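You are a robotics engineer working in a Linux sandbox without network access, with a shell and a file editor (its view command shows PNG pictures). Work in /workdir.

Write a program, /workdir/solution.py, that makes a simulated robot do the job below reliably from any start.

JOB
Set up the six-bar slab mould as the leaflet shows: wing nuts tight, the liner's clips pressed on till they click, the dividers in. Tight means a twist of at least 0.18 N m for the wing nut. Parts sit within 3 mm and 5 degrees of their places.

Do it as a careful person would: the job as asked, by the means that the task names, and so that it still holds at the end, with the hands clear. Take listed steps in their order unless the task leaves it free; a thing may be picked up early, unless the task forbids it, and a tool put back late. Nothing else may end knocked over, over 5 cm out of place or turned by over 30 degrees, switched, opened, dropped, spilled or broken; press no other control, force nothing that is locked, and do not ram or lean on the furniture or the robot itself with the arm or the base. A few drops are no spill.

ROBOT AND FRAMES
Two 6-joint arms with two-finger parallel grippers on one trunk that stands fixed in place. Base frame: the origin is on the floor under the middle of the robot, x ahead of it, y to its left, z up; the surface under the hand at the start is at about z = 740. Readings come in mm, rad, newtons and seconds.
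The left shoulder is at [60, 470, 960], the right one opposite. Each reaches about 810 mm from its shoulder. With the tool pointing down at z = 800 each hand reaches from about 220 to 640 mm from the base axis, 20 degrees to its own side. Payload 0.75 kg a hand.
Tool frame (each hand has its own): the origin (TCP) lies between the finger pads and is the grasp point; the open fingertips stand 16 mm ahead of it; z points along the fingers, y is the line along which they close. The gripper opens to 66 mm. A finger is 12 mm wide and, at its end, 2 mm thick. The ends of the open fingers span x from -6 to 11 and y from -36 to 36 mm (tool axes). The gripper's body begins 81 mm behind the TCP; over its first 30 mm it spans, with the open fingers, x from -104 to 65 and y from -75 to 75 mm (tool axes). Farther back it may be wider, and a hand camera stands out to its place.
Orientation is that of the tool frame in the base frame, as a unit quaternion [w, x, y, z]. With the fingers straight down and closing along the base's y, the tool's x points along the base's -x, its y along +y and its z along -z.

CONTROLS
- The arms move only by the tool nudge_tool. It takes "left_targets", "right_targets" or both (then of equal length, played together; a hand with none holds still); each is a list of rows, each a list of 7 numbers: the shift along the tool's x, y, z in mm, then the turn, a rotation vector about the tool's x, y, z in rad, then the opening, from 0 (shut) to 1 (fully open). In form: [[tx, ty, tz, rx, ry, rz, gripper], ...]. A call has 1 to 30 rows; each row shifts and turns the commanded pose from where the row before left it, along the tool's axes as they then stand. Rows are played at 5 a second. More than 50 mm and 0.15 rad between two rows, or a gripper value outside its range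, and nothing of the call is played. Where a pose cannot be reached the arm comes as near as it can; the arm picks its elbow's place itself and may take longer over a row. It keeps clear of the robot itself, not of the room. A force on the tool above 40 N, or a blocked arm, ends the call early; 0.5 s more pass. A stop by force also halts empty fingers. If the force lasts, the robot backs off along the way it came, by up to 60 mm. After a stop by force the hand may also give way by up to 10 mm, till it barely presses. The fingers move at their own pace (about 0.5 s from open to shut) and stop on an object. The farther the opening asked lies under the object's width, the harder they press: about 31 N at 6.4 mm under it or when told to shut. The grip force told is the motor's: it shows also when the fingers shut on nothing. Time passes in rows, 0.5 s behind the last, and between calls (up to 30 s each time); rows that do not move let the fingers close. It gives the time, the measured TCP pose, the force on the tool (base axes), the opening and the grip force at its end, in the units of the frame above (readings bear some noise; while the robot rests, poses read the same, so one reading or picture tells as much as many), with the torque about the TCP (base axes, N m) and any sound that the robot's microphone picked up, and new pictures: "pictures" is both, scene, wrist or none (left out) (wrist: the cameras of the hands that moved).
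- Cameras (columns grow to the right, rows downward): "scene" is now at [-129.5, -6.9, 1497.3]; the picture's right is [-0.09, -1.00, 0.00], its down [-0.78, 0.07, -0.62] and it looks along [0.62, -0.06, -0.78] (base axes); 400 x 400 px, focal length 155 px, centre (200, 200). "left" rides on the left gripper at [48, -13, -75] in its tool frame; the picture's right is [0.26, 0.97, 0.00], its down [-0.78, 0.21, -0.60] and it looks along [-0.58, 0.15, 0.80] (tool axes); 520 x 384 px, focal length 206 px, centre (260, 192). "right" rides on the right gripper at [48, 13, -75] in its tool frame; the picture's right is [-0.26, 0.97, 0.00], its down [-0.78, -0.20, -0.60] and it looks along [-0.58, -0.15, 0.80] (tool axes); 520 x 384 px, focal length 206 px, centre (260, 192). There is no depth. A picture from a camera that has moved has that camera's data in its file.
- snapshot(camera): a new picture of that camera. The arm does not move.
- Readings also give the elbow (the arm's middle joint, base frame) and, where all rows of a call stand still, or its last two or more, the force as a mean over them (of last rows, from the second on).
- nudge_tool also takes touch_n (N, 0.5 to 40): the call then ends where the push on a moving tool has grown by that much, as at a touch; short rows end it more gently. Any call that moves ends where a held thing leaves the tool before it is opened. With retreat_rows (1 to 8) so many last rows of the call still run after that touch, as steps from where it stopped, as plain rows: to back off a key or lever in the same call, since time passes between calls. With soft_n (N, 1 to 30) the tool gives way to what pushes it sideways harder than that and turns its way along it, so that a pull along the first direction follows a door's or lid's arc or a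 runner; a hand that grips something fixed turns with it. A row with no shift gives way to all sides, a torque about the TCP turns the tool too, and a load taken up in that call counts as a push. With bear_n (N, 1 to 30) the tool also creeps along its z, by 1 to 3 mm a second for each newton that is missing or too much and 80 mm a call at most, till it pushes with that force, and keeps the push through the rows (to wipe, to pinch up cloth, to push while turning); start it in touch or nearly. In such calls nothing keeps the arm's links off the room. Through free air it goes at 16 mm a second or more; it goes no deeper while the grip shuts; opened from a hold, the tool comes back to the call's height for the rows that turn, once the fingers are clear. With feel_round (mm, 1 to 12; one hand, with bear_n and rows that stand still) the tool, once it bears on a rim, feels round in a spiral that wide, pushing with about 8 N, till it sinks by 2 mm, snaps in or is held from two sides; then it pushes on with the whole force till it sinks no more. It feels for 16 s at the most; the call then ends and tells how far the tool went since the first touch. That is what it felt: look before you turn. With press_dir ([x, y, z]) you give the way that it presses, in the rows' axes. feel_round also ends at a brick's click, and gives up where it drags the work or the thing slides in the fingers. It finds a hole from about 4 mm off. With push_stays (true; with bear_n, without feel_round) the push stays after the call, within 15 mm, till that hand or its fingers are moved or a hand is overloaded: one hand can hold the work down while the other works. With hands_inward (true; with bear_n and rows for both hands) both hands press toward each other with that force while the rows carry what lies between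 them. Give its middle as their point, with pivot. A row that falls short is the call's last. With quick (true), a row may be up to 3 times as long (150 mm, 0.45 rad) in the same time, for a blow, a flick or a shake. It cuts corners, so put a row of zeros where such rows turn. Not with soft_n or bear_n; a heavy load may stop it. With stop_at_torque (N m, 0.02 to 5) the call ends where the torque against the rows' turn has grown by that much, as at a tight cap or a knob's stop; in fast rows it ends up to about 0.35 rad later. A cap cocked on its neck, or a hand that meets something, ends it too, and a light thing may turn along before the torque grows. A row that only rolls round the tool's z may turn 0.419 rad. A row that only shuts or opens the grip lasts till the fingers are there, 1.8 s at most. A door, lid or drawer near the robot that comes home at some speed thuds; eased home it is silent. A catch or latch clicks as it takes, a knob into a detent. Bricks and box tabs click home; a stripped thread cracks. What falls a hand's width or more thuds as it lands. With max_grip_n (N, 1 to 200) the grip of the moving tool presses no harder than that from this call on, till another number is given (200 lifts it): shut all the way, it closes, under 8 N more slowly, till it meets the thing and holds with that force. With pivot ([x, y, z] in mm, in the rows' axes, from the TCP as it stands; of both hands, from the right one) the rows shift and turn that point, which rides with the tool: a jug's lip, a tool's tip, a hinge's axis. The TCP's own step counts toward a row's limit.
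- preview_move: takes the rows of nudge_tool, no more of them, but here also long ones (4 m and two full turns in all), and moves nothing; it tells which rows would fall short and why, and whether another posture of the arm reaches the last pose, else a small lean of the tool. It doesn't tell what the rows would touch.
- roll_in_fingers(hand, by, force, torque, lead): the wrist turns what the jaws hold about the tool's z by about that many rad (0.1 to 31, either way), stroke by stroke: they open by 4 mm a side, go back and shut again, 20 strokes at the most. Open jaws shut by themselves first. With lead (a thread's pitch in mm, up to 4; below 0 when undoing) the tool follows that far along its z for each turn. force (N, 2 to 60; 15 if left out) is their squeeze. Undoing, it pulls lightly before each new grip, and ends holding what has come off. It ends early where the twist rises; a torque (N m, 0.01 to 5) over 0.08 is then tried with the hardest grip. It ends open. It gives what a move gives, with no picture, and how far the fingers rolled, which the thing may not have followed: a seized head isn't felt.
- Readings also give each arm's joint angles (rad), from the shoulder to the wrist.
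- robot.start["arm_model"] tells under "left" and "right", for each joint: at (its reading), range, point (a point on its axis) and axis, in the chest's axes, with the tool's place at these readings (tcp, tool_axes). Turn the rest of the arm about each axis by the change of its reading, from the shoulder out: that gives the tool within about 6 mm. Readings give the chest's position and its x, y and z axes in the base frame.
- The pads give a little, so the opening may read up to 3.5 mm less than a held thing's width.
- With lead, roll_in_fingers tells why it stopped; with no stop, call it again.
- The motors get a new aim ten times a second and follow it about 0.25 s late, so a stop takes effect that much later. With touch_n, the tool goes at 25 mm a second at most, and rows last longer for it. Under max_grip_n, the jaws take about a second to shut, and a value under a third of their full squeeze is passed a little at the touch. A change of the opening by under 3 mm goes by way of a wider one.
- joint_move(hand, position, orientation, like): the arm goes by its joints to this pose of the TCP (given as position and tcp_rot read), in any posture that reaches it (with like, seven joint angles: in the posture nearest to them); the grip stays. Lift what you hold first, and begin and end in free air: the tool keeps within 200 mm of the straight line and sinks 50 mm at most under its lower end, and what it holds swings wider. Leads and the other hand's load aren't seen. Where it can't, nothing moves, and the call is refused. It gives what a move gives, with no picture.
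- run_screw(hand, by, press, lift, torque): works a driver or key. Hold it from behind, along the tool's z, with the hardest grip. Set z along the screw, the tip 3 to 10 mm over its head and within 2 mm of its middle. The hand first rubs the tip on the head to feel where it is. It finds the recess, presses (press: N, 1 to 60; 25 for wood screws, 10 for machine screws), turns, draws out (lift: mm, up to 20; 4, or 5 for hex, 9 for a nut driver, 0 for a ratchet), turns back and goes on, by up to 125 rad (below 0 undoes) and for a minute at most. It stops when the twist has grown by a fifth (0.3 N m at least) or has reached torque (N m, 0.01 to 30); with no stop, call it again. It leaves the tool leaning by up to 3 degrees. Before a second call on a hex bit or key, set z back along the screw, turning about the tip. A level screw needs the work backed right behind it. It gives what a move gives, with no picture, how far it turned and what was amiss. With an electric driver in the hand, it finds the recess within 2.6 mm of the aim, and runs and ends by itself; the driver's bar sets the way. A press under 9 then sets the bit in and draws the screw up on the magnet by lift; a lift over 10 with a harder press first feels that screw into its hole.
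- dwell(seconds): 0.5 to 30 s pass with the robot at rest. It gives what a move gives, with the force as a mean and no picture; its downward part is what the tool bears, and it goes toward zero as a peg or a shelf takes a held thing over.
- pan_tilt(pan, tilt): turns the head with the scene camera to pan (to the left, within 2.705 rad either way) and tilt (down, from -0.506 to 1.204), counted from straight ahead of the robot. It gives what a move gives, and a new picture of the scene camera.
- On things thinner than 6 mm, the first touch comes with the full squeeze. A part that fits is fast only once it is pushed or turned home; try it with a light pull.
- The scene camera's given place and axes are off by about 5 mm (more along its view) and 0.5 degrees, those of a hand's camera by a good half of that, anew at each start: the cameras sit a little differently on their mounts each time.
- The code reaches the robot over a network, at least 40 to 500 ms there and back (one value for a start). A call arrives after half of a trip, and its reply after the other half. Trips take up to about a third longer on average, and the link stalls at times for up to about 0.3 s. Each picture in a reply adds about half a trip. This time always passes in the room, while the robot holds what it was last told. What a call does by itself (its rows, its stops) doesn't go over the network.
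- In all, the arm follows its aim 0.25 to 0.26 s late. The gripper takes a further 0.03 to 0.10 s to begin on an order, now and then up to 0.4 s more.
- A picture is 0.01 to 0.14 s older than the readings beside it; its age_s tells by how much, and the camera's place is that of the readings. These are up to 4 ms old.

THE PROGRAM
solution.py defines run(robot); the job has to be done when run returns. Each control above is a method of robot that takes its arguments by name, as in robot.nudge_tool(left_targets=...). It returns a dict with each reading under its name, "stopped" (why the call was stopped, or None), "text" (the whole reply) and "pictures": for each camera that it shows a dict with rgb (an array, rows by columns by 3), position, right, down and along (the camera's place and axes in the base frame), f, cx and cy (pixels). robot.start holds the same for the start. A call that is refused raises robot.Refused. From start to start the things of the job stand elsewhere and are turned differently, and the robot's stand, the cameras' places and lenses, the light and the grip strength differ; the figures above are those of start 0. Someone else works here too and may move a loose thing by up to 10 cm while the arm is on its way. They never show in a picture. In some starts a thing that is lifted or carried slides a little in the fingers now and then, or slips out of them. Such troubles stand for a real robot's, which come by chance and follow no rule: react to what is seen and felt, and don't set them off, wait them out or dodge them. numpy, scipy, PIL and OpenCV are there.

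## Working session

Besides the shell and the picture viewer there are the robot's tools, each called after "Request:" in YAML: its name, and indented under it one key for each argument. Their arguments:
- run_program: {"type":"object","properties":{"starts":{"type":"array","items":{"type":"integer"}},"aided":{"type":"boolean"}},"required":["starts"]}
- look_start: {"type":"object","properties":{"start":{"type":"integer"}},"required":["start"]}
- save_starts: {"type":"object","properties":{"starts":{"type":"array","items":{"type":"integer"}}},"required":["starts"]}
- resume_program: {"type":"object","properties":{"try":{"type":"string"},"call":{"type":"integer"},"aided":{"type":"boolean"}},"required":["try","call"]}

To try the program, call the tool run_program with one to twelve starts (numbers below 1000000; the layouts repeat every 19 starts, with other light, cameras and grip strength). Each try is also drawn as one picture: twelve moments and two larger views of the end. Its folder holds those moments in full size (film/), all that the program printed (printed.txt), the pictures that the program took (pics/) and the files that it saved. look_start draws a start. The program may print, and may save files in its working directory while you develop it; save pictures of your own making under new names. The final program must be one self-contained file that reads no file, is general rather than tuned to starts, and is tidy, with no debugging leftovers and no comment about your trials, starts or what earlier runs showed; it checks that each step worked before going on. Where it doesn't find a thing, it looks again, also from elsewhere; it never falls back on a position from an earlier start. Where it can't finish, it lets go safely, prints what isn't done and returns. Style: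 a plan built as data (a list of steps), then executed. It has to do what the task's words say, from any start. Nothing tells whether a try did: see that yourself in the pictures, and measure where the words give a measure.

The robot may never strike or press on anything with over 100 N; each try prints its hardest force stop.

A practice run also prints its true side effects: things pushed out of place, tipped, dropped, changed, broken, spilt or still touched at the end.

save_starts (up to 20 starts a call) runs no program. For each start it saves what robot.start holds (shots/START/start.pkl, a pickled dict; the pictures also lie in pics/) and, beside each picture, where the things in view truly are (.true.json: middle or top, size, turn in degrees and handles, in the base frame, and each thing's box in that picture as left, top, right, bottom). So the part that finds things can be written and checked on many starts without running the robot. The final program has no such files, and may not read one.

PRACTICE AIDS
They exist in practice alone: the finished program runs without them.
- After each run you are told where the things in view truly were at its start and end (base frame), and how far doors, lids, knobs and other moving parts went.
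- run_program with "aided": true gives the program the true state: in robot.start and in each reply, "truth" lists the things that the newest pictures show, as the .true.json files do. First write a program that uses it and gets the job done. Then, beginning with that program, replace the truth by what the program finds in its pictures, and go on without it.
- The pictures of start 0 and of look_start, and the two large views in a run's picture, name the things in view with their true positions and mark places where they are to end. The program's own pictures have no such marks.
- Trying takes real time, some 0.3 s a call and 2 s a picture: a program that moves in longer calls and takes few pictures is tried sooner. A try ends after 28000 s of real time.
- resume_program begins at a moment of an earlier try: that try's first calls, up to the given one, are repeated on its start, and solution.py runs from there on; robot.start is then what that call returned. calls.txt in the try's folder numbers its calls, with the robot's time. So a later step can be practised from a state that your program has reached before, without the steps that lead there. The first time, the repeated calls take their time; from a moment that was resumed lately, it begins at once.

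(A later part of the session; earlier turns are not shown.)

View /workdir/v/m.png

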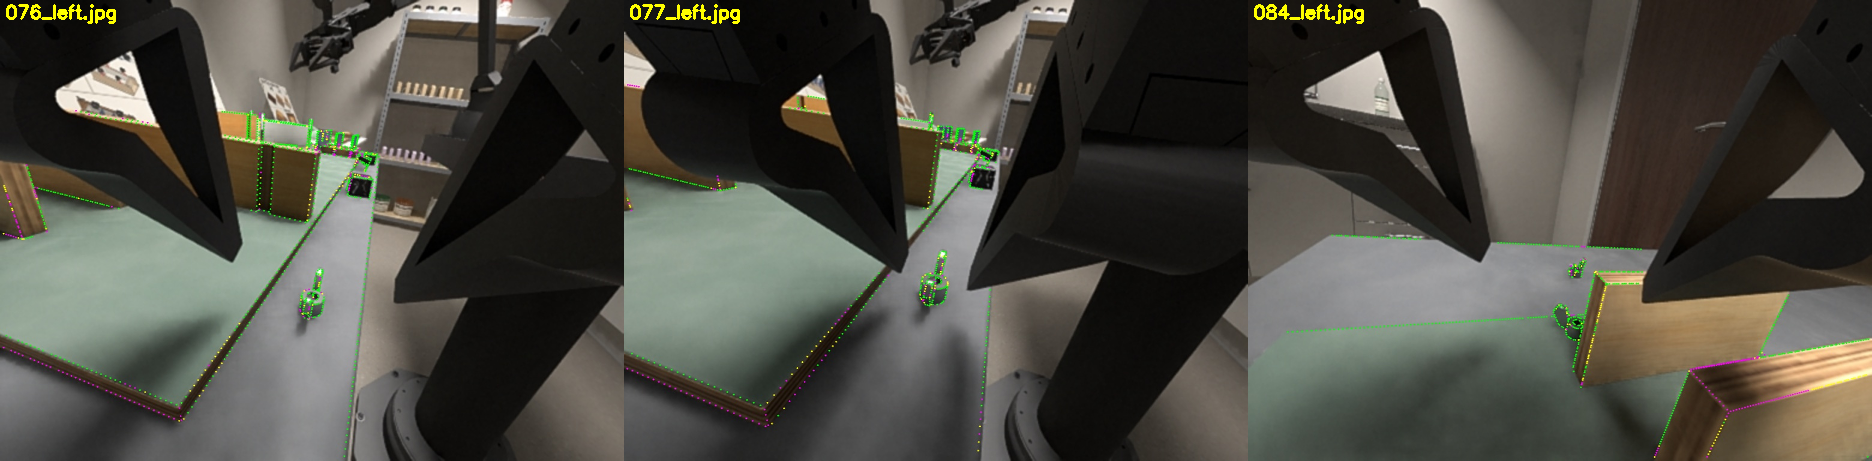

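```bash
cd /workdir; wc -l src/*.py; cat src/i_*.py
```

```text
    98 src/a_geometry.py
   214 src/b_shapes.py
   233 src/c_vision.py
   124 src/d_arm.py
   240 src/e_world.py
   212 src/f_moves.py
   340 src/g_find.py
   368 src/h_plan.py
   598 src/i_skills.py
    56 src/j_job.py
  2483 total


# ---------------------------------------------------------------- handling parts

IN_FINGERS = spread((1.5, 0.3, 1.5), (1.0, 1.5, 0.7))  # of a part just grasped, in the tool's axes
SLIPPED = spread((3.0, 0.1, 3.0), (0.3, 4.0, 0.3))
NUDGED = spread((5, 5, 1), (2, 2, 6))
SETTLING, JAMMED, SLID = spread((1, 1, 1.5), 0.7), spread((0.5, 0.5, 6), (2, 2, 0.5)), spread((0.5, 4, 3), 2)
SEATED, ON_STUD = spread((0.8, 0.8, 0.1), (0.1, 0.1, 0.4)), spread((0.5, 0.5, 0.3), (0.5, 0.5, 10))
TIGHT, ROLL_FRICTION = 0.33, 0.12  # N m
START_TWIST = 20 * DEGREE
CLIP_SKEWS = [shift(z=17) @ turn(2, yaw * DEGREE) @ turn(0, tilt * DEGREE) @ shift(z=-17)  # they lengthen the arm's reach
              for yaw, tilt in ((0, 0), (3, 3), (-3, -3), (4.5, 6), (-4.5, -6), (5.5, 10), (-5.5, -10))]
PITCH, MAX_STROKES = 1.0, 60
TWIST_OPENING, TWIST_STANDOFF = 50.0, shift(z=-30)


def foot_points(kind, pose):
    """The corners of the face of a part's box that is lowest in this pose, in the part's axes."""
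    corners = np.array(list(product(*zip(kind.shape.low, kind.shape.high))))
    return corners[np.argsort(apply(pose, corners)[:, 2])[:4]]


class Handler(Finder):
    """Takes parts, carries them and lets them go."""

    def __init__(self, robot):
        super().__init__(robot)
        self.shunned = []  # grasps that have failed

    def glide(self, arm, tools, step=20.0, **options):
        return self.play(arm, self.straight(arm, tools, step), **options)

    def go_near(self, arm, tool, standoff, **options):
        """Travels to a standoff from which the hand can go straight to a tool pose."""
        return self.travel(arm, arm.solve(standoff, arm.solve(tool)[0])[0], **options)

    def widest(self, arm, tool, least):
        """The widest opening for which there is room: it gives the camera the best view."""
        terrain = Terrain(self.world)
        return FULL_OPENING if terrain.clearance(apply(tool, arm.shape(FULL_OPENING).skin(5)), 2) > 0 else least

    def line_up(self, part, move):
        """Brings the open fingers before a part, and makes sure by sight that it is there."""
        arm, grasp, sightings = move.arm, move.grasp, part.sightings
        standoff = shift(z=-4 - min(part.kind.shape.radius, 24))
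        if not part.holder:
            part.slack = about_middle(part.kind, part.pose, NUDGED)
        for _ in range(2):
            tool = part.pose @ grasp.pose
            self.go_near(arm, tool, tool @ BACK_OFF, grip=self.widest(arm, tool @ BACK_OFF, grasp.opening), look=True)
            if part.sightings > sightings or part.holder:
                break
            self.circle(part.middle, (150, 200) if part.kind.small else (220, 280), 35, 2)
            note('second look', part.kind.name, part.sightings - sightings)
            if part.sightings == sightings:
                self.world.lose(part)
                raise Trouble('the %s is not where it was' % part.kind.name)
        for _ in range(4):
            self.glide(arm, [part.pose @ grasp.pose @ standoff], grip=grasp.opening, look=True)
            miss = to_vector(inverse(part.pose @ grasp.pose) @ arm.tool())
            if abs(miss[1]) + 8 * norm(miss[3:]) < (grasp.opening - grasp.width) / 2 - 0.8 and abs(miss[0]) < 3:
                break

    def close_on(self, part, move):
        """Shuts the fingers on a part that stands somewhere or is held by the other hand."""
        arm, grasp = move.arm, move.grasp
        self.line_up(part, move)
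        part.inspected = bool(part.holder)
        self.glide(arm, [part.pose @ grasp.pose], step=8, push=grasp.push, rest=1)
        miss = to_vector(inverse(arm.tool()) @ part.pose @ grasp.pose)
        if abs(miss[2]) > 6:
            raise Trouble('the fingers do not get round the %s' % part.kind.name)
        self.play(arm, [None], grip=0, rest=2)
        note('took', part.kind.name, np.degrees([np.arccos(part.pose[2, 2]), np.arcsin(part.pose[2, 0])]).round(), arm.name, 'w', grasp.width, arm.opening, grasp.firm, 'lean', np.degrees(np.arccos(-arm.tool()[2, 2])), miss[:3])
        grasp = min(filter(None, (grasp, grasp.other)), key=lambda grasp: abs(grasp.width - 0.9 - arm.opening))
        if not max(grasp.width - 3.7, grasp.width / 3) < arm.opening < grasp.width + 2:
            self.let_go(arm, move.grasp.opening)
            raise Trouble('the fingers missed the %s' % part.kind.name)
        place = from_vector(miss * (1, 0, 1, 0, 1, 0)) @ inverse(grasp.pose)
        self.world.put(part, arm.tool() @ place, in_part_axes(IN_FINGERS, place), arm)
        arm.grasp, part.inspected, part.slack = grasp, True, in_part_axes(2 * SLIPPED, place)

    def take(self, part, move):
        """Grasps a part and lifts it, or has the other hand let it go."""
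        arm, giver = move.arm, part.holder
        self.shunned.append(move.grasp)
        self.close_on(part, move)
        part.refusals = 0
        if giver:
            self.let_go(giver, min(giver.opening + 20, FULL_OPENING))
            self.look(arm)
        else:
            self.glide(arm, [shift(z=rise) @ arm.tool() for rise in (6, 40)], look=True)
        self.shunned.pop()
        if part.misses:
            note('held not seen', part.kind.name)

    def shove(self, part):
        """Pushes a part that cannot be grasped to where there is more room; tells whether it could."""
        stroke = Planner(self.world, part).shove()
        if stroke:
            arm, tools, push = stroke
            note('shove', part.kind.name, part.middle, push)
            self.go_near(arm, tools[0], shift(z=30) @ tools[0], grip=0, look=True)
            self.glide(arm, tools + [frame(None, 35 * Z - 0.2 * push) @ tools[-1]], step=6)
            self.world.put(part, frame(None, push) @ part.pose, about_middle(part.kind, part.pose, NUDGED))
            self.world.jolt()
            part.inspected = False
        return bool(stroke)

    def withdraw(self, arm):
        """Gets a hand, with what it holds, out from among things."""
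        if not arm.held and Terrain(self.world).clearance(arm.cloud(arm.joints, 8), 2) < 10:
            self.let_go(arm, min(max(arm.opening, arm.grip) + 6, FULL_OPENING))
        for _ in range(5):
            if Terrain(self.world).clearance(arm.cloud(arm.joints, 8), 2) < 10:
                self.glide(arm, [shift(z=25) @ arm.tool()], step=8)

    def put_away(self, arm):
        """Sets the held part down on a free spot, to be looked for and grasped anew."""
        part = arm.held
        move = Planner(self.world, part).parking()
        if move:
            self.set_down(move)
            self.world.lose(part)

    def stand_back(self):
        for arm in self.world.arms:
            with suppress(Trouble, self.robot.Refused):
                if arm.held:
                    self.put_away(arm)
                self.park(arm)

    def let_go(self, arm, opening):
        """Opens the fingers and backs away, rising as it does so if something stands behind the hand."""
        self.play(arm, [None], grip=opening, rest=1)
        tool, terrain = arm.tool(), Terrain(self.world)
        ends = [shift(z=rise) @ tool @ shift(z=-back) for back, rise in ((45, 0), (35, 12), (28, 25))]
        end = max(ends, key=lambda end: min(terrain.hand_clearance(arm, end, opening, 2), 5))
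        self.glide(arm, [tool @ shift(z=-8), end])

    def release(self, arm, covariance):
        """Takes the strain off the held part, opens the fingers and backs away."""
        part = arm.held
        self.play(arm, [arm.joints], push=6 * (part.kind is CLIP and self.clicked), rest=1)
        self.world.put(part, part.pose, covariance)
        self.let_go(arm, min(arm.opening + 10, FULL_OPENING))

    def set_down(self, move):
        arm, part = move.arm, move.arm.held
        tool = move.pose @ inverse(part.place)
        self.go_near(arm, tool, shift(z=35) @ tool, look=True)
        tool = move.pose @ inverse(part.place)
        self.glide(arm, [shift(z=8) @ tool, shift(z=-1.5) @ tool], step=8, rest=1)
        self.release(arm, spread((1.5, 1.5, 0.3), (0.5, 0.5, 3)))
        part.place, part.inspected = come_to_rest(part.pose), False

    def hand_over(self, part, move):
        giver = part.holder
        tool = move.pose @ inverse(part.place)
        self.go_near(giver, tool, tool, look=True)
        self.take(part, move)

    def watch(self, arm, target, later):
        """Brings the other hand's camera to see a point from the side, clear of this arm's `later` tool poses."""
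        other, terrain = self.world.other(arm), Terrain(self.world)
        joints, cost, directions = self.viewpoints(other, target, (170, 220, 270, 320))
        distances = norm(other.tool(joints)[:, :3, 3] - target)
        cost += 4 * np.abs(directions @ unit(arm.camera()[:3, 3] - target)) + 3 * directions[:, 2] + distances / 40
        body = cKDTree(arm.cloud(np.array([arm.joints] + self.straight(arm, later, 30))).reshape(-1, 3))
        hand = cKDTree(apply(arm.tool(), arm.shape().skin(12)))
        for index in np.argsort(cost)[:1200]:
            sight = target + np.outer(np.arange(30, 160, 10), directions[index])
            if terrain.clearance(sight, 0) > 0 and self.apart(sight, hand, 18):
                cloud = other.cloud(joints[index], 12, FULL_OPENING)
                if terrain.clearance(cloud, 2) > 12 and self.apart(cloud, body, 45):
                    stops = self.route(other, joints[index])
                    if stops:
                        with suppress(Trouble):
                            self.follow(other, stops, grip=FULL_OPENING, look=True)
                            return other
        return None


class Fitter(Handler):
    """Fits parts into the mould. The methods that carry out a step return its part."""

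    def __init__(self, robot):
        super().__init__(robot)
        self.eyes = []  # the hands whose cameras are on the work, its holder first
        self.begin()

    def begin(self):
        """Starts afresh from where the pictures so far put the board."""
        self.world = World(self.robot.start, find_board(self.pictures))
        self.world.read(self.reply)
        self.base = self.guide = self.world.add(BASE, shift(BASE_X), spread((0.7, 0.7, 0.05), (0.02, 0.02, 0.3)))
        self.base.goal, self.base.seated = np.eye(4), True

    def mould(self):
        """The pose of the base, as the part has it that guides the present one."""
        return settled(self.guide.pose @ inverse(self.guide.goal), 0.0)

    def recover(self, anew):
        """After a trouble: frees the hands, puts away what they hold if so told, and looks for what is missing."""
        self.world.jolt()
        self.eyes = []
        for arm in 2 * self.world.arms:
            with suppress(Trouble, self.robot.Refused):
                self.withdraw(arm)
        with suppress(Trouble, self.robot.Refused):
            for arm in self.world.arms:
                if arm.held and (not arm.grasp or anew and arm.held.kind not in (LONG_DIVIDER, SHORT_DIVIDER)):
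                    self.put_away(arm)
            while self.world.missing:
                part = self.world.missing.pop()
                in_seat = [] if part.goal is None else [shift(z=height) @ self.mould() @ part.goal for height in (0, 7)]
                self.seek(part, in_seat + [part.pose])

    def find_parts(self, _):
        for arm in self.world.arms:
            self.park(arm)
        self.pictures.append(self.robot.snapshot(camera='scene')['pictures']['scene'])
        self.begin()
        note('board', inverse(self.world.arms[0].base @ inverse(self.world.arms[0].shoulder))[:2, 3] - BOARDS[layout()])
        self.explore()

    def seat_of(self, step):
        *origin, yaw = step.place
        place = self.mould() @ shift(*origin)
        if yaw is None:
            return Seat([place @ turn(2, angle * DEGREE) for angle in range(0, 360, 15)], step.entry, step.early, START_TWIST)
        skews = CLIP_SKEWS if step.kind is CLIP else [np.eye(4)]
        return Seat([place @ skew @ turn(2, yaw * DEGREE) @ twin for skew in skews for twin in step.kind.twins], step.entry, step.early)

    def loose(self, step):
        return [part for part in self.world.parts if part.kind is step.kind and not part.seated]

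    def bring(self, step):
        """Gets a part for a step into a hand that can seat it; returns that hand's move."""
        for _ in range(15):
            held = [arm.held for arm in self.world.arms if arm.held]
            seat = apply(self.seat_of(step).goals[0], step.kind.shape.centre)
            stuck = [part for part in self.loose(step) if norm(part.middle - seat) < 40]
            parts = held or stuck or self.loose(step)
            ways = [(Planner(self.world, part, self.shunned).way(self.seat_of(step)), part) for part in parts]
            way, part = min(ways, key=lambda way: way[0][0] if way[0] else 1e3 + way[1].inspected, default=(None, None))
            if part and part.kind.small and not part.inspected:
                self.inspect(part)
            elif not way:
                if part and not held and self.shove(part):
                    continue
                if not held:
                    self.explore()
                raise Trouble('no %s can be brought to its place' % step.kind.name)
            else:
                _, take, stop, placing = way
                if not part.holder:
                    self.take(part, take)
                    if stuck:
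                        self.withdraw(take.arm)
                elif not stop:
                    return placing
                elif stop.arm is part.holder:
                    self.set_down(stop)
                else:
                    self.hand_over(part, stop)
        raise Trouble('the %s does not get into the right hand' % step.kind.name)

    def misfit(self, part):
        """How far each corner of a part's foot is from its place."""
        goal = self.mould() @ part.goal
        points = foot_points(part.kind, goal)
        return apply(part.pose, points) - apply(goal, points)

    def over_goal(self, arm, height):
        """The tool pose that holds the part `height` above its place."""
        return shift(z=height) @ self.mould() @ arm.held.goal @ inverse(arm.held.place)

    def align(self, height, tolerance):
        """Brings the held part to a height over its place, by sight."""
        arm = self.eyes[0]
        for _ in range(3):
            self.glide(arm, [self.over_goal(arm, height)], look=True)
            for watcher in self.eyes[1:]:
                self.look(watcher)
            misfit = self.misfit(arm.held) - height * Z
            if np.abs(misfit[:, :2]).max() < tolerance:
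                break
        note('align', misfit.mean(0), np.abs(misfit).max(0), arm.held.misses)
< truncated lines 304-352 >
...oes not go in' % step.kind.name)

    def height_of(self, part):
        """How far a part that was left in its seat stands proud of it, by sight; infinite if it is not there."""
        self.world.put(part, self.mould() @ part.goal, about_middle(part.kind, self.mould() @ part.goal, SETTLING))
        part.slack = about_middle(part.kind, part.pose, SLID if part.kind is CLIP else JAMMED)
        sightings = part.sightings
        for eye in self.eyes:
            self.look(eye)
        if part.sightings == sightings:
            self.circle(part.middle, (200, 250), 35, 2)
        note('left at', self.misfit(part)[[0, 3]], part.misses, truth_of(ROBOT, part.kind, part.middle))
        part.slack = None
        return np.inf if part.sightings == sightings else np.abs(self.misfit(part)[:, 2]).max()

    def press_down(self, part, force):
        """Presses on the higher end of a part with the tips of shut fingers."""
        shape, goal = part.kind.shape, self.mould() @ part.goal
        top = goal[2, 3] + LINER_FLOOR if part.kind is LINER else apply(goal, shape.points)[:, 2].max()
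        spot = settled(goal, top) @ shift(np.clip(20 * part.pose[2, 0], -0.5, 0.5) * shape.high[0])
        move = Planner(self.world, part).press(spot)
        if move is None:
            raise Trouble('no hand can press on the %s' % part.kind.name)
        arm, proud = move.arm, max(self.misfit(part)[:, 2].max(), 0)
        self.go_near(arm, move.tool, shift(z=proud + 25 + 55 * (part.kind is LINER)) @ move.tool, grip=0, look=True)
        self.glide(arm, [shift(z=proud + 3) @ move.tool, move.tool], step=5)
        self.play(arm, [arm.solve(move.tool, arm.joints)[0]] * 3, push=np.linspace(0, force, 4)[1:], rest=2)
        self.glide(arm, [shift(z=12) @ move.tool, shift(z=40 + 40 * (part.kind is LINER)) @ move.tool])
        self.play(arm, [None], grip=FULL_OPENING)
        self.eyes = [arm]

    def leave(self, part):
        """Lets a part go in its seat, and presses on it till it is all the way down and, if it is a clip, has clicked."""
        if part.holder:
            self.release(part.holder, SETTLING)
        for force in (12, 22, 32, None):
            proud = self.height_of(part)
            if np.isinf(proud):
                self.world.lose(part)
                raise Trouble('the %s is not in its place' % part.kind.name)
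            if self.clicked if part.kind is CLIP else proud < 2.2:
                self.world.put(part, self.mould() @ part.goal, about_middle(part.kind, part.pose, SEATED))
                part.seated, self.clicked = True, False
                self.world.jolt()
                return part
            if force:
                self.press_down(part, force)
        part.refusals += 1
        raise Trouble('the %s does not go all the way down' % part.kind.name)

    def in_seat(self, step):
        """The part that is in the seat of this step without being home, if there is one and pressing may yet help."""
        leeway, patience = ((5, 25), 2) if step.kind is CLIP else (5, 1)
        for part, goal in product(self.loose(step), self.seat_of(step).goals[:len(step.kind.twins)]):
            misfit = apply(part.pose, part.kind.shape.points) - apply(goal, part.kind.shape.points)
            if not part.holder and part.refusals < patience and (np.abs(misfit[:, :2]) < leeway).all() and (
                    misfit[:, 2].min() < step.entry - 6):
                part.goal = inverse(self.mould()) @ goal
                return part
        return None

    def insert(self, step):
        self.guide = next((part for part in self.world.parts if part.seated and part.kind is step.guide), self.base)
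        part = self.in_seat(step)
        if not part:
            move = self.bring(step)
            arm, part, caught = move.arm, move.arm.held, max(step.entry - 22, move.early)
            self.enter(step, move)
            self.glide(arm, [self.over_goal(arm, caught)], step=5, rest=1)
            if self.depth(part) > (caught + step.entry) / 2:
                raise Trouble('the %s sticks in the mouth of its seat' % part.kind.name)
            self.glide(arm, [self.over_goal(arm, move.early - 1)], step=8, rest=1)
            note('down', self.misfit(part)[[0, 3]])
        return self.leave(part)

    def clip_on(self, step):
        self.guide, seat = self.base, self.seat_of(step)
        clip = self.in_seat(step)
        if clip and self.clicked:
            return self.leave(clip)
        if clip:
            self.take_hold(clip, seat)
        else:
            move = self.bring(step)
            clip = move.arm.held
            self.enter(step, move)
        self.snap_on(clip.holder)
        clip.goal = min((inverse(self.mould()) @ goal for goal in seat.goals[:2]), key=lambda goal: np.abs(goal - clip.goal).sum())
        return self.leave(clip)

    def take_hold(self, clip, seat):
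        """Grasps a clip that is on the wall already."""
        moves = Planner(self.world, clip, self.shunned).placings(seat, self.world.arms, grasps_of(CLIP))
        moves = cheapest([move for move in moves if move.pose[1, 0] * clip.pose[1, 0] > 0])
        if not moves:
            clip.refusals += 1
            raise Trouble('no hand can take hold of the clip')
        grasp = Grasp(inverse(self.mould() @ clip.goal) @ moves[0].tool, moves[0].grasp.width, 0)
        self.close_on(clip, Move(moves[0].arm, grasp, clip.pose, 0))
        self.eyes = [clip.holder]

    def snap_on(self, arm):
        """Presses the held clip down; till it clicks it is slid to and fro along the wall, and pressed again."""
        def offset():
            return (arm.held.middle - apply(self.mould() @ arm.held.goal, CLIP.shape.centre))[1]
        for force in (9, 16):
            if not self.clicked:
                self.glide(arm, [self.over_goal(arm, 0)], step=4, push=force, rest=2)
                note('press', force, offset(), self.misfit(arm.held)[[0, 3]], self.clicked, truth_of(ROBOT, CLIP, arm.held.middle))
        askew = arm.held.goal[2, 2] < 0.998  # so it cannot click before it is let go
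        for target in [(0, 1.5, -1.5)[arm.held.refusals % 3]] if askew else -np.sign(offset()) * np.array([3, -3, 5.5, -5.5, 0]):
            side, lead = np.sign(target - offset()), 2.5
            while not self.clicked and side * (target - offset()) > 0.7 and lead < 14:
                before = offset()
                self.glide(arm, [shift(y=before + side * lead) @ self.over_goal(arm, 0)], rest=1)
                self.play(arm, [arm.joints], push=14, rest=2)
                lead += 2 * (side * (offset() - before) < 1)
                note('slide', float(target), lead, offset(), self.clicked, truth_of(ROBOT, CLIP, arm.held.middle))

    def on_stud(self, step):
        """The nut that sits on the stud of this step already, if one does."""
        for nut in self.loose(step):
            x, y, height = apply(inverse(self.mould()), nut.pose[:3, 3]) - step.place[:3]
            if not nut.holder and np.hypot(x, y) < 2.5 and height < step.entry + 1 and nut.pose[2, 2] > 0.98:
                nut.goal, nut.seated = shift(*step.place[:3]), True
                return nut
        return None

    def start_nut(self, step):
        """Turns a nut on the tip of its stud, till a light pull shows that the thread has caught."""
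        self.guide = self.base
        nut = self.on_stud(step)
        if nut:
            return nut
        move = self.bring(step)
        arm, nut = move.arm, move.arm.held
        self.approach(step, move)
        first, last = (nut.goal @ turn(2, s * START_TWIST) for s in BOTH)
        for attempt in range(5):
            if attempt == 1:
                self.second_eye(step, move)
            nut.goal = first
            self.align(step.entry + 3, 0.9)
            self.glide(arm, [self.over_goal(arm, step.entry - 1)], step=2, rest=1)
            nut.goal = last
            self.glide(arm, [self.over_goal(arm, step.entry - 1)], push=6, rest=1)
            pressed = nut.middle[2]
            self.glide(arm, [self.over_goal(arm, step.entry + 5)], step=2, push=-2.5, rest=1)
            note('pull', nut.middle[2] - pressed, pressed, self.misfit(nut).mean(0))
            if nut.middle[2] - pressed < 4 and norm(self.misfit(nut).mean(0)[:2]) < 3:
                self.glide(arm, [self.over_goal(arm, step.entry - 1)], step=4)
                self.release(arm, ON_STUD)
                nut.place, nut.seated = shift(z=step.entry - 2) @ self.mould() @ nut.goal, True
                return nut
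            self.world.loosen(nut, in_part_axes(SLIPPED, nut.place))
        raise Trouble('the thread of the wing nut does not catch')

    def fit_nut(self, nut, views):
        """The pose in which the views show a nut on its stud, if they do."""
        seat, others = self.mould() @ nut.goal, self.world.things([nut])
        fits = [fit_shape(views, NUT.shape, shift(z=height) @ seat @ turn(2, yaw * DEGREE), spread((1, 1, 2), (1, 1, 12)), others)
                for yaw in range(0, 180, 30) for height in (1, 5)]
        fit = max(filter(None, fits), key=lambda fit: fit.share, default=None)
        note('nut', fit and fit.share * 100, fit and fit.count, fit and fit.pose[:3, 3] - seat[:3, 3], fit and heading(fit.pose) / DEGREE, truth_of(ROBOT, NUT, nut.middle))
        return fit.pose if fit and fit.share > 0.6 else None

    def see_nut(self, nut, view):
        """Finds by sight how a nut sits on its stud, if need be from other sides too; returns its pose."""
        pose = self.fit_nut(nut, [view])
        if pose is None:
            pose = self.fit_nut(nut, self.circle(nut.middle, (130, 170), 35, 2))
        if pose is None:
            self.world.lose(nut)
            raise Trouble('the wing nut does not show on its stud')
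        return pose

    def turn_nut(self, arm, path, **options):
        """Runs through postures with the fingers shut on a nut; tells whether nothing has stopped the hand."""
        try:
            self.play(arm, path, **options)
        except Trouble:
            if not re.search('torque|left the tool', self.reply['stopped'] or ''):
                raise
        note('turn', len(path), arm.twist * 100, self.reply[arm.name + '_ft_torque'] * 100, self.reply[arm.name + '_force'], arm.opening, (arm.tool() - arm.tool(path[-1]))[:3, 3])
        return not self.reply['stopped']

    def wring(self, arm, path):
        """Turns on in small steps while the twist is high; tells whether it has become that of a tight nut."""
        enough = ROLL_FRICTION + TIGHT * -arm.tool()[2, 2]
        for count, joints in enumerate(path[effort(path - arm.joints).argmin() + 1:][:12]):
            self.turn_nut(arm, [joints], rest=2)
            if abs(arm.twist) > enough or count > 2 and abs(arm.twist) < 0.15:
                break
        return abs(arm.twist) > enough

    def stroke(self, nut, move, height):
        """Pinches a nut on its stud, does it up as far as the arm can and lets go; tells whether it is tight."""
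        arm, grasp, tight = move.arm, move.grasp, False
        way_in = self.straight(arm, [nut.pose @ grasp.pose], 10)
        self.play(arm, way_in + [None] * 3, grip=[TWIST_OPENING] * (len(way_in) + 1) + [0, 0])
        path, start = Planner(self.world, nut).free_twist(arm, grasp), arm.tool()
        note('stroke', arm.name, float(height), grasp.width, arm.opening, 'lean', np.degrees(np.arccos(-arm.tool()[2, 2])), len(path) * 5 - 5, to_vector(inverse(arm.tool()) @ nut.pose @ grasp.pose)[:3], truth_of(ROBOT, NUT, nut.middle))
        if abs(arm.opening + 1 - grasp.width) < 4 and len(path) > 1:
            fast = int(np.clip((height - 0.5) / PITCH * 2 * np.pi / TWIST_STEP, 0, len(path) - 1))
            rows = np.r_[np.arange(fast, 0, -3)[::-1], np.arange(fast + 1, len(path))].astype(int)
            if not self.turn_nut(arm, path[rows], stop_at_torque=0.25) or abs(arm.twist) > 0.2:
                tight = self.wring(arm, path)
            nut.place = nut.place @ turn(2, heading(arm.tool() @ inverse(start)))
        else:
            self.shunned.append(grasp)
        with suppress(Trouble):
            self.play(arm, [arm.joints, None], grip=[0, TWIST_OPENING])
        self.glide(arm, [arm.tool() @ TWIST_STANDOFF], grip=TWIST_OPENING)
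        self.world.jolt()
        return tight

    def tighten(self, step):
        """Does a nut up stroke by stroke, and sees before each one how far it has come."""
        self.guide, seat = self.base, apply(self.base.pose, step.place[:3])
        nut = min((part for part in self.world.parts if part.kind is NUT and part.seated), key=lambda part: norm(part.middle - seat))
        height = nut.pose[2, 3] - seat[2]
        for _ in range(MAX_STROKES):
            move, before = Planner(self.world, nut, self.shunned).twist(), heading(nut.pose)
            if move is None:
                raise Trouble('no hand can turn the wing nut')
            view = self.go_near(move.arm, move.tool, move.tool @ TWIST_STANDOFF, grip=FULL_OPENING, look=True)
            pose = self.see_nut(nut, view)
            lag = (heading(pose) - before + np.pi / 2) % np.pi - np.pi / 2
            place = self.mould() @ shift(*step.place[:3])
            self.world.put(nut, shift(*place[:2, 3], seat[2] + max(height, 0)) @ turn(2, before + lag), ON_STUD)
            note('lag', lag / DEGREE)
            if abs(lag) < 15 * DEGREE and effort(move.arm.joints - move.arm.solve(move.tool, move.arm.joints)[0]) < 70:
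                if self.stroke(nut, move, height):
                    break
            height -= PITCH * ((before - heading(nut.pose) + 0.3) % (2 * np.pi) - 0.3) / (2 * np.pi) * (abs(lag) < 15 * DEGREE)
        else:
            raise Trouble('the wing nut does not come down')
        pose = self.see_nut(nut, *self.circle(nut.middle, (130, 170), 60, 1))
        self.world.put(nut, settled(pose, np.clip(pose[2, 3], seat[2], seat[2] + 6)), ON_STUD)
        if pose[2, 3] > seat[2] + 3:
            raise Trouble('the wing nut is not down yet')
        return nut

    def review(self, _):
        """Looks at the finished mould: every part has to show in its place."""
        sightings = {part: part.sightings for part in self.world.parts if part.seated}
        self.circle(self.base.middle, (230, 280), 25, 3)
        for part, before in sightings.items():
            if part.sightings == before:
                self.circle(part.middle, (140, 180), 35, 3)
            note('review', part.kind.name, part.sightings - before, np.abs(self.misfit(part)).max(0), part.misses, truth_of(ROBOT, part.kind, part.middle))
            if part.sightings == before and part is not self.base:
                self.world.lose(part)
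                raise Trouble('the %s does not show in its place' % part.kind.name)
            if part.kind is CLIP and self.clicks < STOCK[CLIP]:
                self.press_down(part, 22)
                self.clicked = False
        if self.clicks < STOCK[CLIP]:
            raise Trouble('a clip has come off')
```

```bash
cd /workdir; sed -n 300,356p src/i_*.py; cat src/d_*.py; cat src/j_*.py
```

```text
                         @ turn(2, size * swing * np.sin(0.62 * phase)) @ inverse(part.place))
        self.glide(arm, tools + [self.over_goal(arm, height)], rest=1)

    def depth(self, part):
        """How high the highest corner of the held part's foot is over its place, by sight."""
        self.world.loosen(part, in_part_axes(SLIPPED / 4, part.place))
        for eye in self.eyes:
            self.look(eye)
        note('depth', self.misfit(part)[[0, 3]], part.misses)
        return self.misfit(part)[:, 2].max()

    def approach(self, step, move):
        """Carries the held part over its place."""
        arm, part = move.arm, move.arm.held
        note('approach', arm.name, 'early', move.early, 'lean', np.degrees(np.arccos(-move.tool[2, 2])), 'cost', move.cost)
        part.goal, self.eyes = inverse(self.mould()) @ move.pose, [arm]
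        self.world.loosen(part, in_part_axes(SLIPPED / 4, part.place))
        self.go_near(arm, self.over_goal(arm, move.early), self.over_goal(arm, step.entry + 20), look=True)

    def second_eye(self, step, move):
        """Has the other hand watch the held part go in, if there is room for it."""
        lowest = self.over_goal(move.arm, move.early)
        target = apply(move.pose, foot_points(step.kind, move.pose)).mean(0) + step.entry * Z
        self.eyes[1:] = filter(None, [self.watch(move.arm, target, [lowest, lowest @ BACK_OFF])])
        note('watcher', len(self.eyes))

    def enter(self, step, move):
        """Lowers the held part into the mouth of its seat."""
        arm, dip = move.arm, 9 if step.kind is CLIP else 7
        self.approach(step, move)
        for attempt in range(5):
            if attempt == (0 if step.kind in PLATES else 1):
                self.second_eye(step, move)
            self.align(step.entry + 4, 1.0 if step.kind is CLIP else 1.2)
            self.glide(arm, [self.over_goal(arm, step.entry - dip)], step=3, rest=1)
            if self.depth(arm.held) < step.entry - dip / 2:
                return
            self.stir(arm, step.entry - dip, 2.0)
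            if self.depth(arm.held) < step.entry - dip / 2:
                return
        raise Trouble('the %s does not go in' % step.kind.name)

    def height_of(self, part):
        """How far a part that was left in its seat stands proud of it, by sight; infinite if it is not there."""
        self.world.put(part, self.mould() @ part.goal, about_middle(part.kind, self.mould() @ part.goal, SETTLING))
        part.slack = about_middle(part.kind, part.pose, SLID if part.kind is CLIP else JAMMED)
        sightings = part.sightings
        for eye in self.eyes:
            self.look(eye)
        if part.sightings == sightings:
            self.circle(part.middle, (200, 250), 35, 2)
        note('left at', self.misfit(part)[[0, 3]], part.misses, truth_of(ROBOT, part.kind, part.middle))
        part.slack = None
        return np.inf if part.sightings == sightings else np.abs(self.misfit(part)[:, 2]).max()

    def press_down(self, part, force):
        """Presses on the higher end of a part with the tips of shut fingers."""


# ---------------------------------------------------------------- one arm

FULL_OPENING = 66.0
UPPER_ARM, FOREARM, HAND_LENGTH = np.hypot(60, 300), 300.0, 200.0
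JOINT_RANGE = np.array([[-1.2, 2.2], [-1.7, 1.21], [0.1, 2.9], [-2.9, 2.9], [-1.75, 2.0], [-2.98, 2.98]])
SAG = np.array([0, 2.65, 2.0, 19, 7, 0]) * 1e-3  # rad for each N m of weight
FRICTION = np.array([5, 4.7, 3.5, 1.5, 2, 6]) * 1e-3  # rad that a joint trails its command
FRICTION_BY_LOAD = np.array([0, 1, 1, 0, 0, 0]) * 1e-3
LEVER = np.array([500, 500, 400, 120, 200, 80])  # roughly how far the hand moves for one rad of each joint
FOREARM_SKIN = rod(0, 0, 42, (0, FOREARM), 'black').skin(20)


def read_pose(reply, name):
    return frame(Rotation.from_quat(np.roll(reply[name + '_tcp_rot'], -1)).as_matrix(), reply[name + '_position'])


def read_camera(picture):
    axes = np.column_stack([picture[axis] for axis in ('right', 'down', 'along')])
    return frame(Rotation.from_matrix(axes).as_matrix(), picture['position'])


class Arm:
    """Kinematics of an arm, with what has been learnt about its errors."""

    def __init__(self, name, side, reply, board):
        self.name, self.side = name, side
        self.shoulder = shift(60, 470 * side, 960)
        self.base = inverse(board) @ self.shoulder
        self.offsets, self.wobble = np.zeros(6), np.zeros(6)
        self.held, self.grasp, self.hold, self.grip = None, None, 0.0, FULL_OPENING
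        self.sightings, self.tints = 0, []
        self.read(reply)
        self.mount = inverse(self.shoulder @ self.links(self.joints)[6]) @ read_camera(reply['pictures'][name])
        self.aim = None  # the joint angles of the commanded pose, while they are known
        self.drift = np.zeros(6)  # how far they have been found to stray since the last absolute move

    def links(self, joints):
        """Frames of the six joints and of the tool, from the shoulder."""
        pose, frames = np.eye(4), []
        for i, link in enumerate((0, 0, (60, 0, 300), (0, 0, FOREARM), 0, 0)):
            angle = joints[..., i]
            pose = pose @ frame(None, link) @ (turn(1, angle) if i in (1, 2, 4) else turn(2, -self.side * angle))
            frames.append(pose)
        return frames + [pose @ shift(z=HAND_LENGTH)]

    def axes(self, frames):
        """A point on each joint's axis, and its direction."""
        return (np.array([pose[:3, 3] for pose in frames[:6]]),
                np.array([pose[:3, 1] if i in (1, 2, 4) else -self.side * pose[:3, 2] for i, pose in enumerate(frames[:6])]))

    def read(self, reply):
        """Takes the joint angles from a reply, refined by its finer reading of the tool's place."""
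        joints = np.delete(reply[self.name + '_joint angles'], 2)
        frames = self.links(joints)
        origins, axes = self.axes(frames)
        jacobian = np.cross(axes, frames[6][:3, 3] - origins).T
        miss = reply[self.name + '_position'] - apply(self.shoulder, frames[6][:3, 3])
        self.joints = joints + jacobian.T @ np.linalg.solve(jacobian @ jacobian.T + 300 ** 2 * np.eye(3), miss)
        self.opening = reply[self.name + '_grip_width']
        self.twist = reply[self.name + '_ft_torque'] @ frames[6][:3, 2]

    def tool(self, joints=None):
        joints = self.joints if joints is None else joints
        return self.base @ self.links(joints + self.offsets)[6] @ from_vector(self.wobble)

    def camera(self):
        return self.tool() @ self.mount

    def solve(self, poses, near=None):
        """Joint angles for tool poses, and how awkward they are: infinitely so out of reach."""
        poses = inverse(self.base) @ poses @ inverse(from_vector(self.wobble))
        wrist = poses[..., :3, 3] - HAND_LENGTH * poses[..., :3, 2]
        distance, bend = norm(wrist), np.arctan2(60, 300)
        yaw = np.arctan2(wrist[..., 1], wrist[..., 0])
        shoulder = np.arctan2(norm(wrist[..., :2]), wrist[..., 2]) - bend - np.arccos(
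            np.clip((UPPER_ARM ** 2 + distance ** 2 - FOREARM ** 2) / (2 * UPPER_ARM * distance), -1, 1))
        elbow = bend + np.arccos(np.clip((distance ** 2 - UPPER_ARM ** 2 - FOREARM ** 2) / (2 * UPPER_ARM * FOREARM), -1, 1))
        rest = inverse(turn(2, yaw) @ turn(1, shoulder + elbow)) @ poses
        choices = np.stack([np.stack([
            -self.side * yaw, shoulder, elbow, -self.side * np.arctan2(s * rest[..., 1, 2], s * rest[..., 0, 2]),
            s * np.arccos(np.clip(rest[..., 2, 2], -1, 1)),
            -self.side * np.arctan2(s * rest[..., 2, 1], -s * rest[..., 2, 0])], -1) for s in BOTH]) - self.offsets
        room = np.minimum(choices - JOINT_RANGE[:, 0], JOINT_RANGE[:, 1] - choices).min(-1)
        cost = (np.maximum(distance - 570, 0) / 20) ** 2 + 3 * np.exp(-(choices[..., 4] / 0.25) ** 2)
        cost = cost + 0.15 * choices[..., 3] ** 2 + 1.5 * (choices[..., 4] < 0) + np.exp(-np.maximum(room, 0) / 0.1)
        cost = np.where((room > 0) & (distance < 603), cost, np.inf)
        flipped = np.argmin(cost if near is None else norm((choices - near)[..., :5]), axis=0) == 1
        return np.where(flipped[..., None], choices[1], choices[0]), np.where(flipped, cost[1], cost[0])

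    def weight(self, joints, push=0.0):
        """Torque about each joint, in N m, of gravity and of pushing down with so many newtons."""
        frames = self.links(joints)
        point = apply(self.held.place, self.held.kind.shape.centre) if self.held else (0, 0, 16)
        masses = [(1, 0.8, (42, 0, 210)), (2, 0.75, (0, 0, 195)), (6, 0.9, (-8, 0, -110)),
                  (6, (self.held.kind.mass if self.held else 0.0) - push / 9.81, point)]
        origins, axes = self.axes(frames)
        return sum((np.cross(apply(frames[link], centre) - origins, -9.81e-3 * mass * Z) * axes).sum(1)
                   * (np.arange(6) <= link) for link, mass, centre in masses)

    def command(self, joints, before, push=0.0):
        """The command that brings the soft joints from `before` to `joints`."""
        weight = self.weight(joints, push)
        way = np.clip((joints - before) * LEVER / 0.3, -1, 1)
        return joints - SAG * weight + way * (FRICTION + FRICTION_BY_LOAD * np.abs(weight))

    def trim(self, joints):
        """The commanded pose drifts from call to call. Learns how far, after a move to `joints` through free air."""
        change = 0.4 * (self.joints - joints)
        self.aim, self.drift = self.aim + change, self.drift + change
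        if norm(change * LEVER) > 6 or norm(self.drift * LEVER) > 14:
            self.aim = None

    def shape(self, opening=None):
        return hand_shape(round(self.opening if opening is None else opening), self.side)

    def cloud(self, joints, step=12, opening=None):
        """Points on the hand, on what it holds and on the forearm."""
        points = self.shape(opening).skin(step)
        if self.held:
            points = np.vstack([points, apply(self.held.place, self.held.kind.shape.skin(step))])
        frames = self.links(joints + self.offsets)
        return np.concatenate([apply(self.base @ frames[6], points), apply(self.base @ frames[2], FOREARM_SKIN)], -2)


# ---------------------------------------------------------------- the job

@dataclass(eq=False)
class Step:
    """Something to do. For a part it tells the place on the base: x, y, z and turn; see Seat for `entry` and `early`."""
    name: str
    action: callable
    kind: Kind = None
    place: tuple = None
    entry: float = 0.0
    early: float = 0.0
    guide: Kind = None  # the seated part that it goes into, if that has play on the base


FAR, NEAR, LEFT, RIGHT = 1, -1, 1, -1
CORNERS = {'near left': (NEAR, LEFT), 'near right': (NEAR, RIGHT), 'far left': (FAR, LEFT), 'far right': (FAR, RIGHT)}
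CLIP_X, CLIP_Y, DIVIDER_FOOT = 71.5, 62.0, BASE_TOP + LINER_FLOOR
ATTEMPTS = 8

PLAN = [
    Step('find the parts', Fitter.find_parts),
    Step('put on the far long wall', Fitter.insert, LONG_WALL, (FAR * STUD_X, 0, BASE_TOP, 90), 70, 55),
    Step('put on the near long wall', Fitter.insert, LONG_WALL, (NEAR * STUD_X, 0, BASE_TOP, -90), 70, 55),
    Step('put in the right end wall', Fitter.insert, END_WALL, (0, RIGHT * GROOVE_Y, BASE_TOP, 0), 62, 30),
    Step('put in the left end wall', Fitter.insert, END_WALL, (0, LEFT * GROOVE_Y, BASE_TOP, 0), 62, 30),
    *[Step('%s the %s wing nut' % (verb, corner), action, NUT, (x * STUD_X, y * STUD_Y, WALL_TOP, None), 8, 7)
      for corner, (x, y) in CORNERS.items() for verb, action in (('start', Fitter.start_nut), ('tighten', Fitter.tighten))],
    Step('put in the liner', Fitter.insert, LINER, (0, 0, BASE_TOP, 90), 62, 35),
    *[Step('press on the %s clip' % corner, Fitter.clip_on, CLIP, (x * CLIP_X, y * CLIP_Y, WALL_TOP - 15.5, 90), 15.5)
      for corner, (x, y) in reversed(CORNERS.items())],
    Step('put in the long divider', Fitter.insert, LONG_DIVIDER, (0, 0, DIVIDER_FOOT, 90), 58, 20, LINER),
    Step('put in the left short divider', Fitter.insert, SHORT_DIVIDER, (0, LEFT * 30, DIVIDER_FOOT, 0), 58, 20, LONG_DIVIDER),
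    Step('put in the right short divider', Fitter.insert, SHORT_DIVIDER, (0, RIGHT * 30, DIVIDER_FOOT, 0), 58, 20, LONG_DIVIDER),
    Step('check the mould', Fitter.review),
]


def run(robot):
    fitter = Fitter(robot)
    results, attempts = {}, Counter()

    def undone():
        return [step for step in PLAN if step not in results or results[step] and not results[step].seated]

    while undone() and attempts[undone()[0]] < ATTEMPTS:
        step = undone()[0]
        attempts[step] += 1
        try:
            results[step] = step.action(fitter, step)
        except (Trouble, robot.Refused, ValueError) as trouble:
            print('%s: %s' % (step.name, trouble))
            fitter.recover(anew=attempts[step] % 2 == 0)
    fitter.stand_back()
    print('Not done: %s.' % ', '.join(step.name for step in undone()) if undone() else 'The mould is set up.')
```

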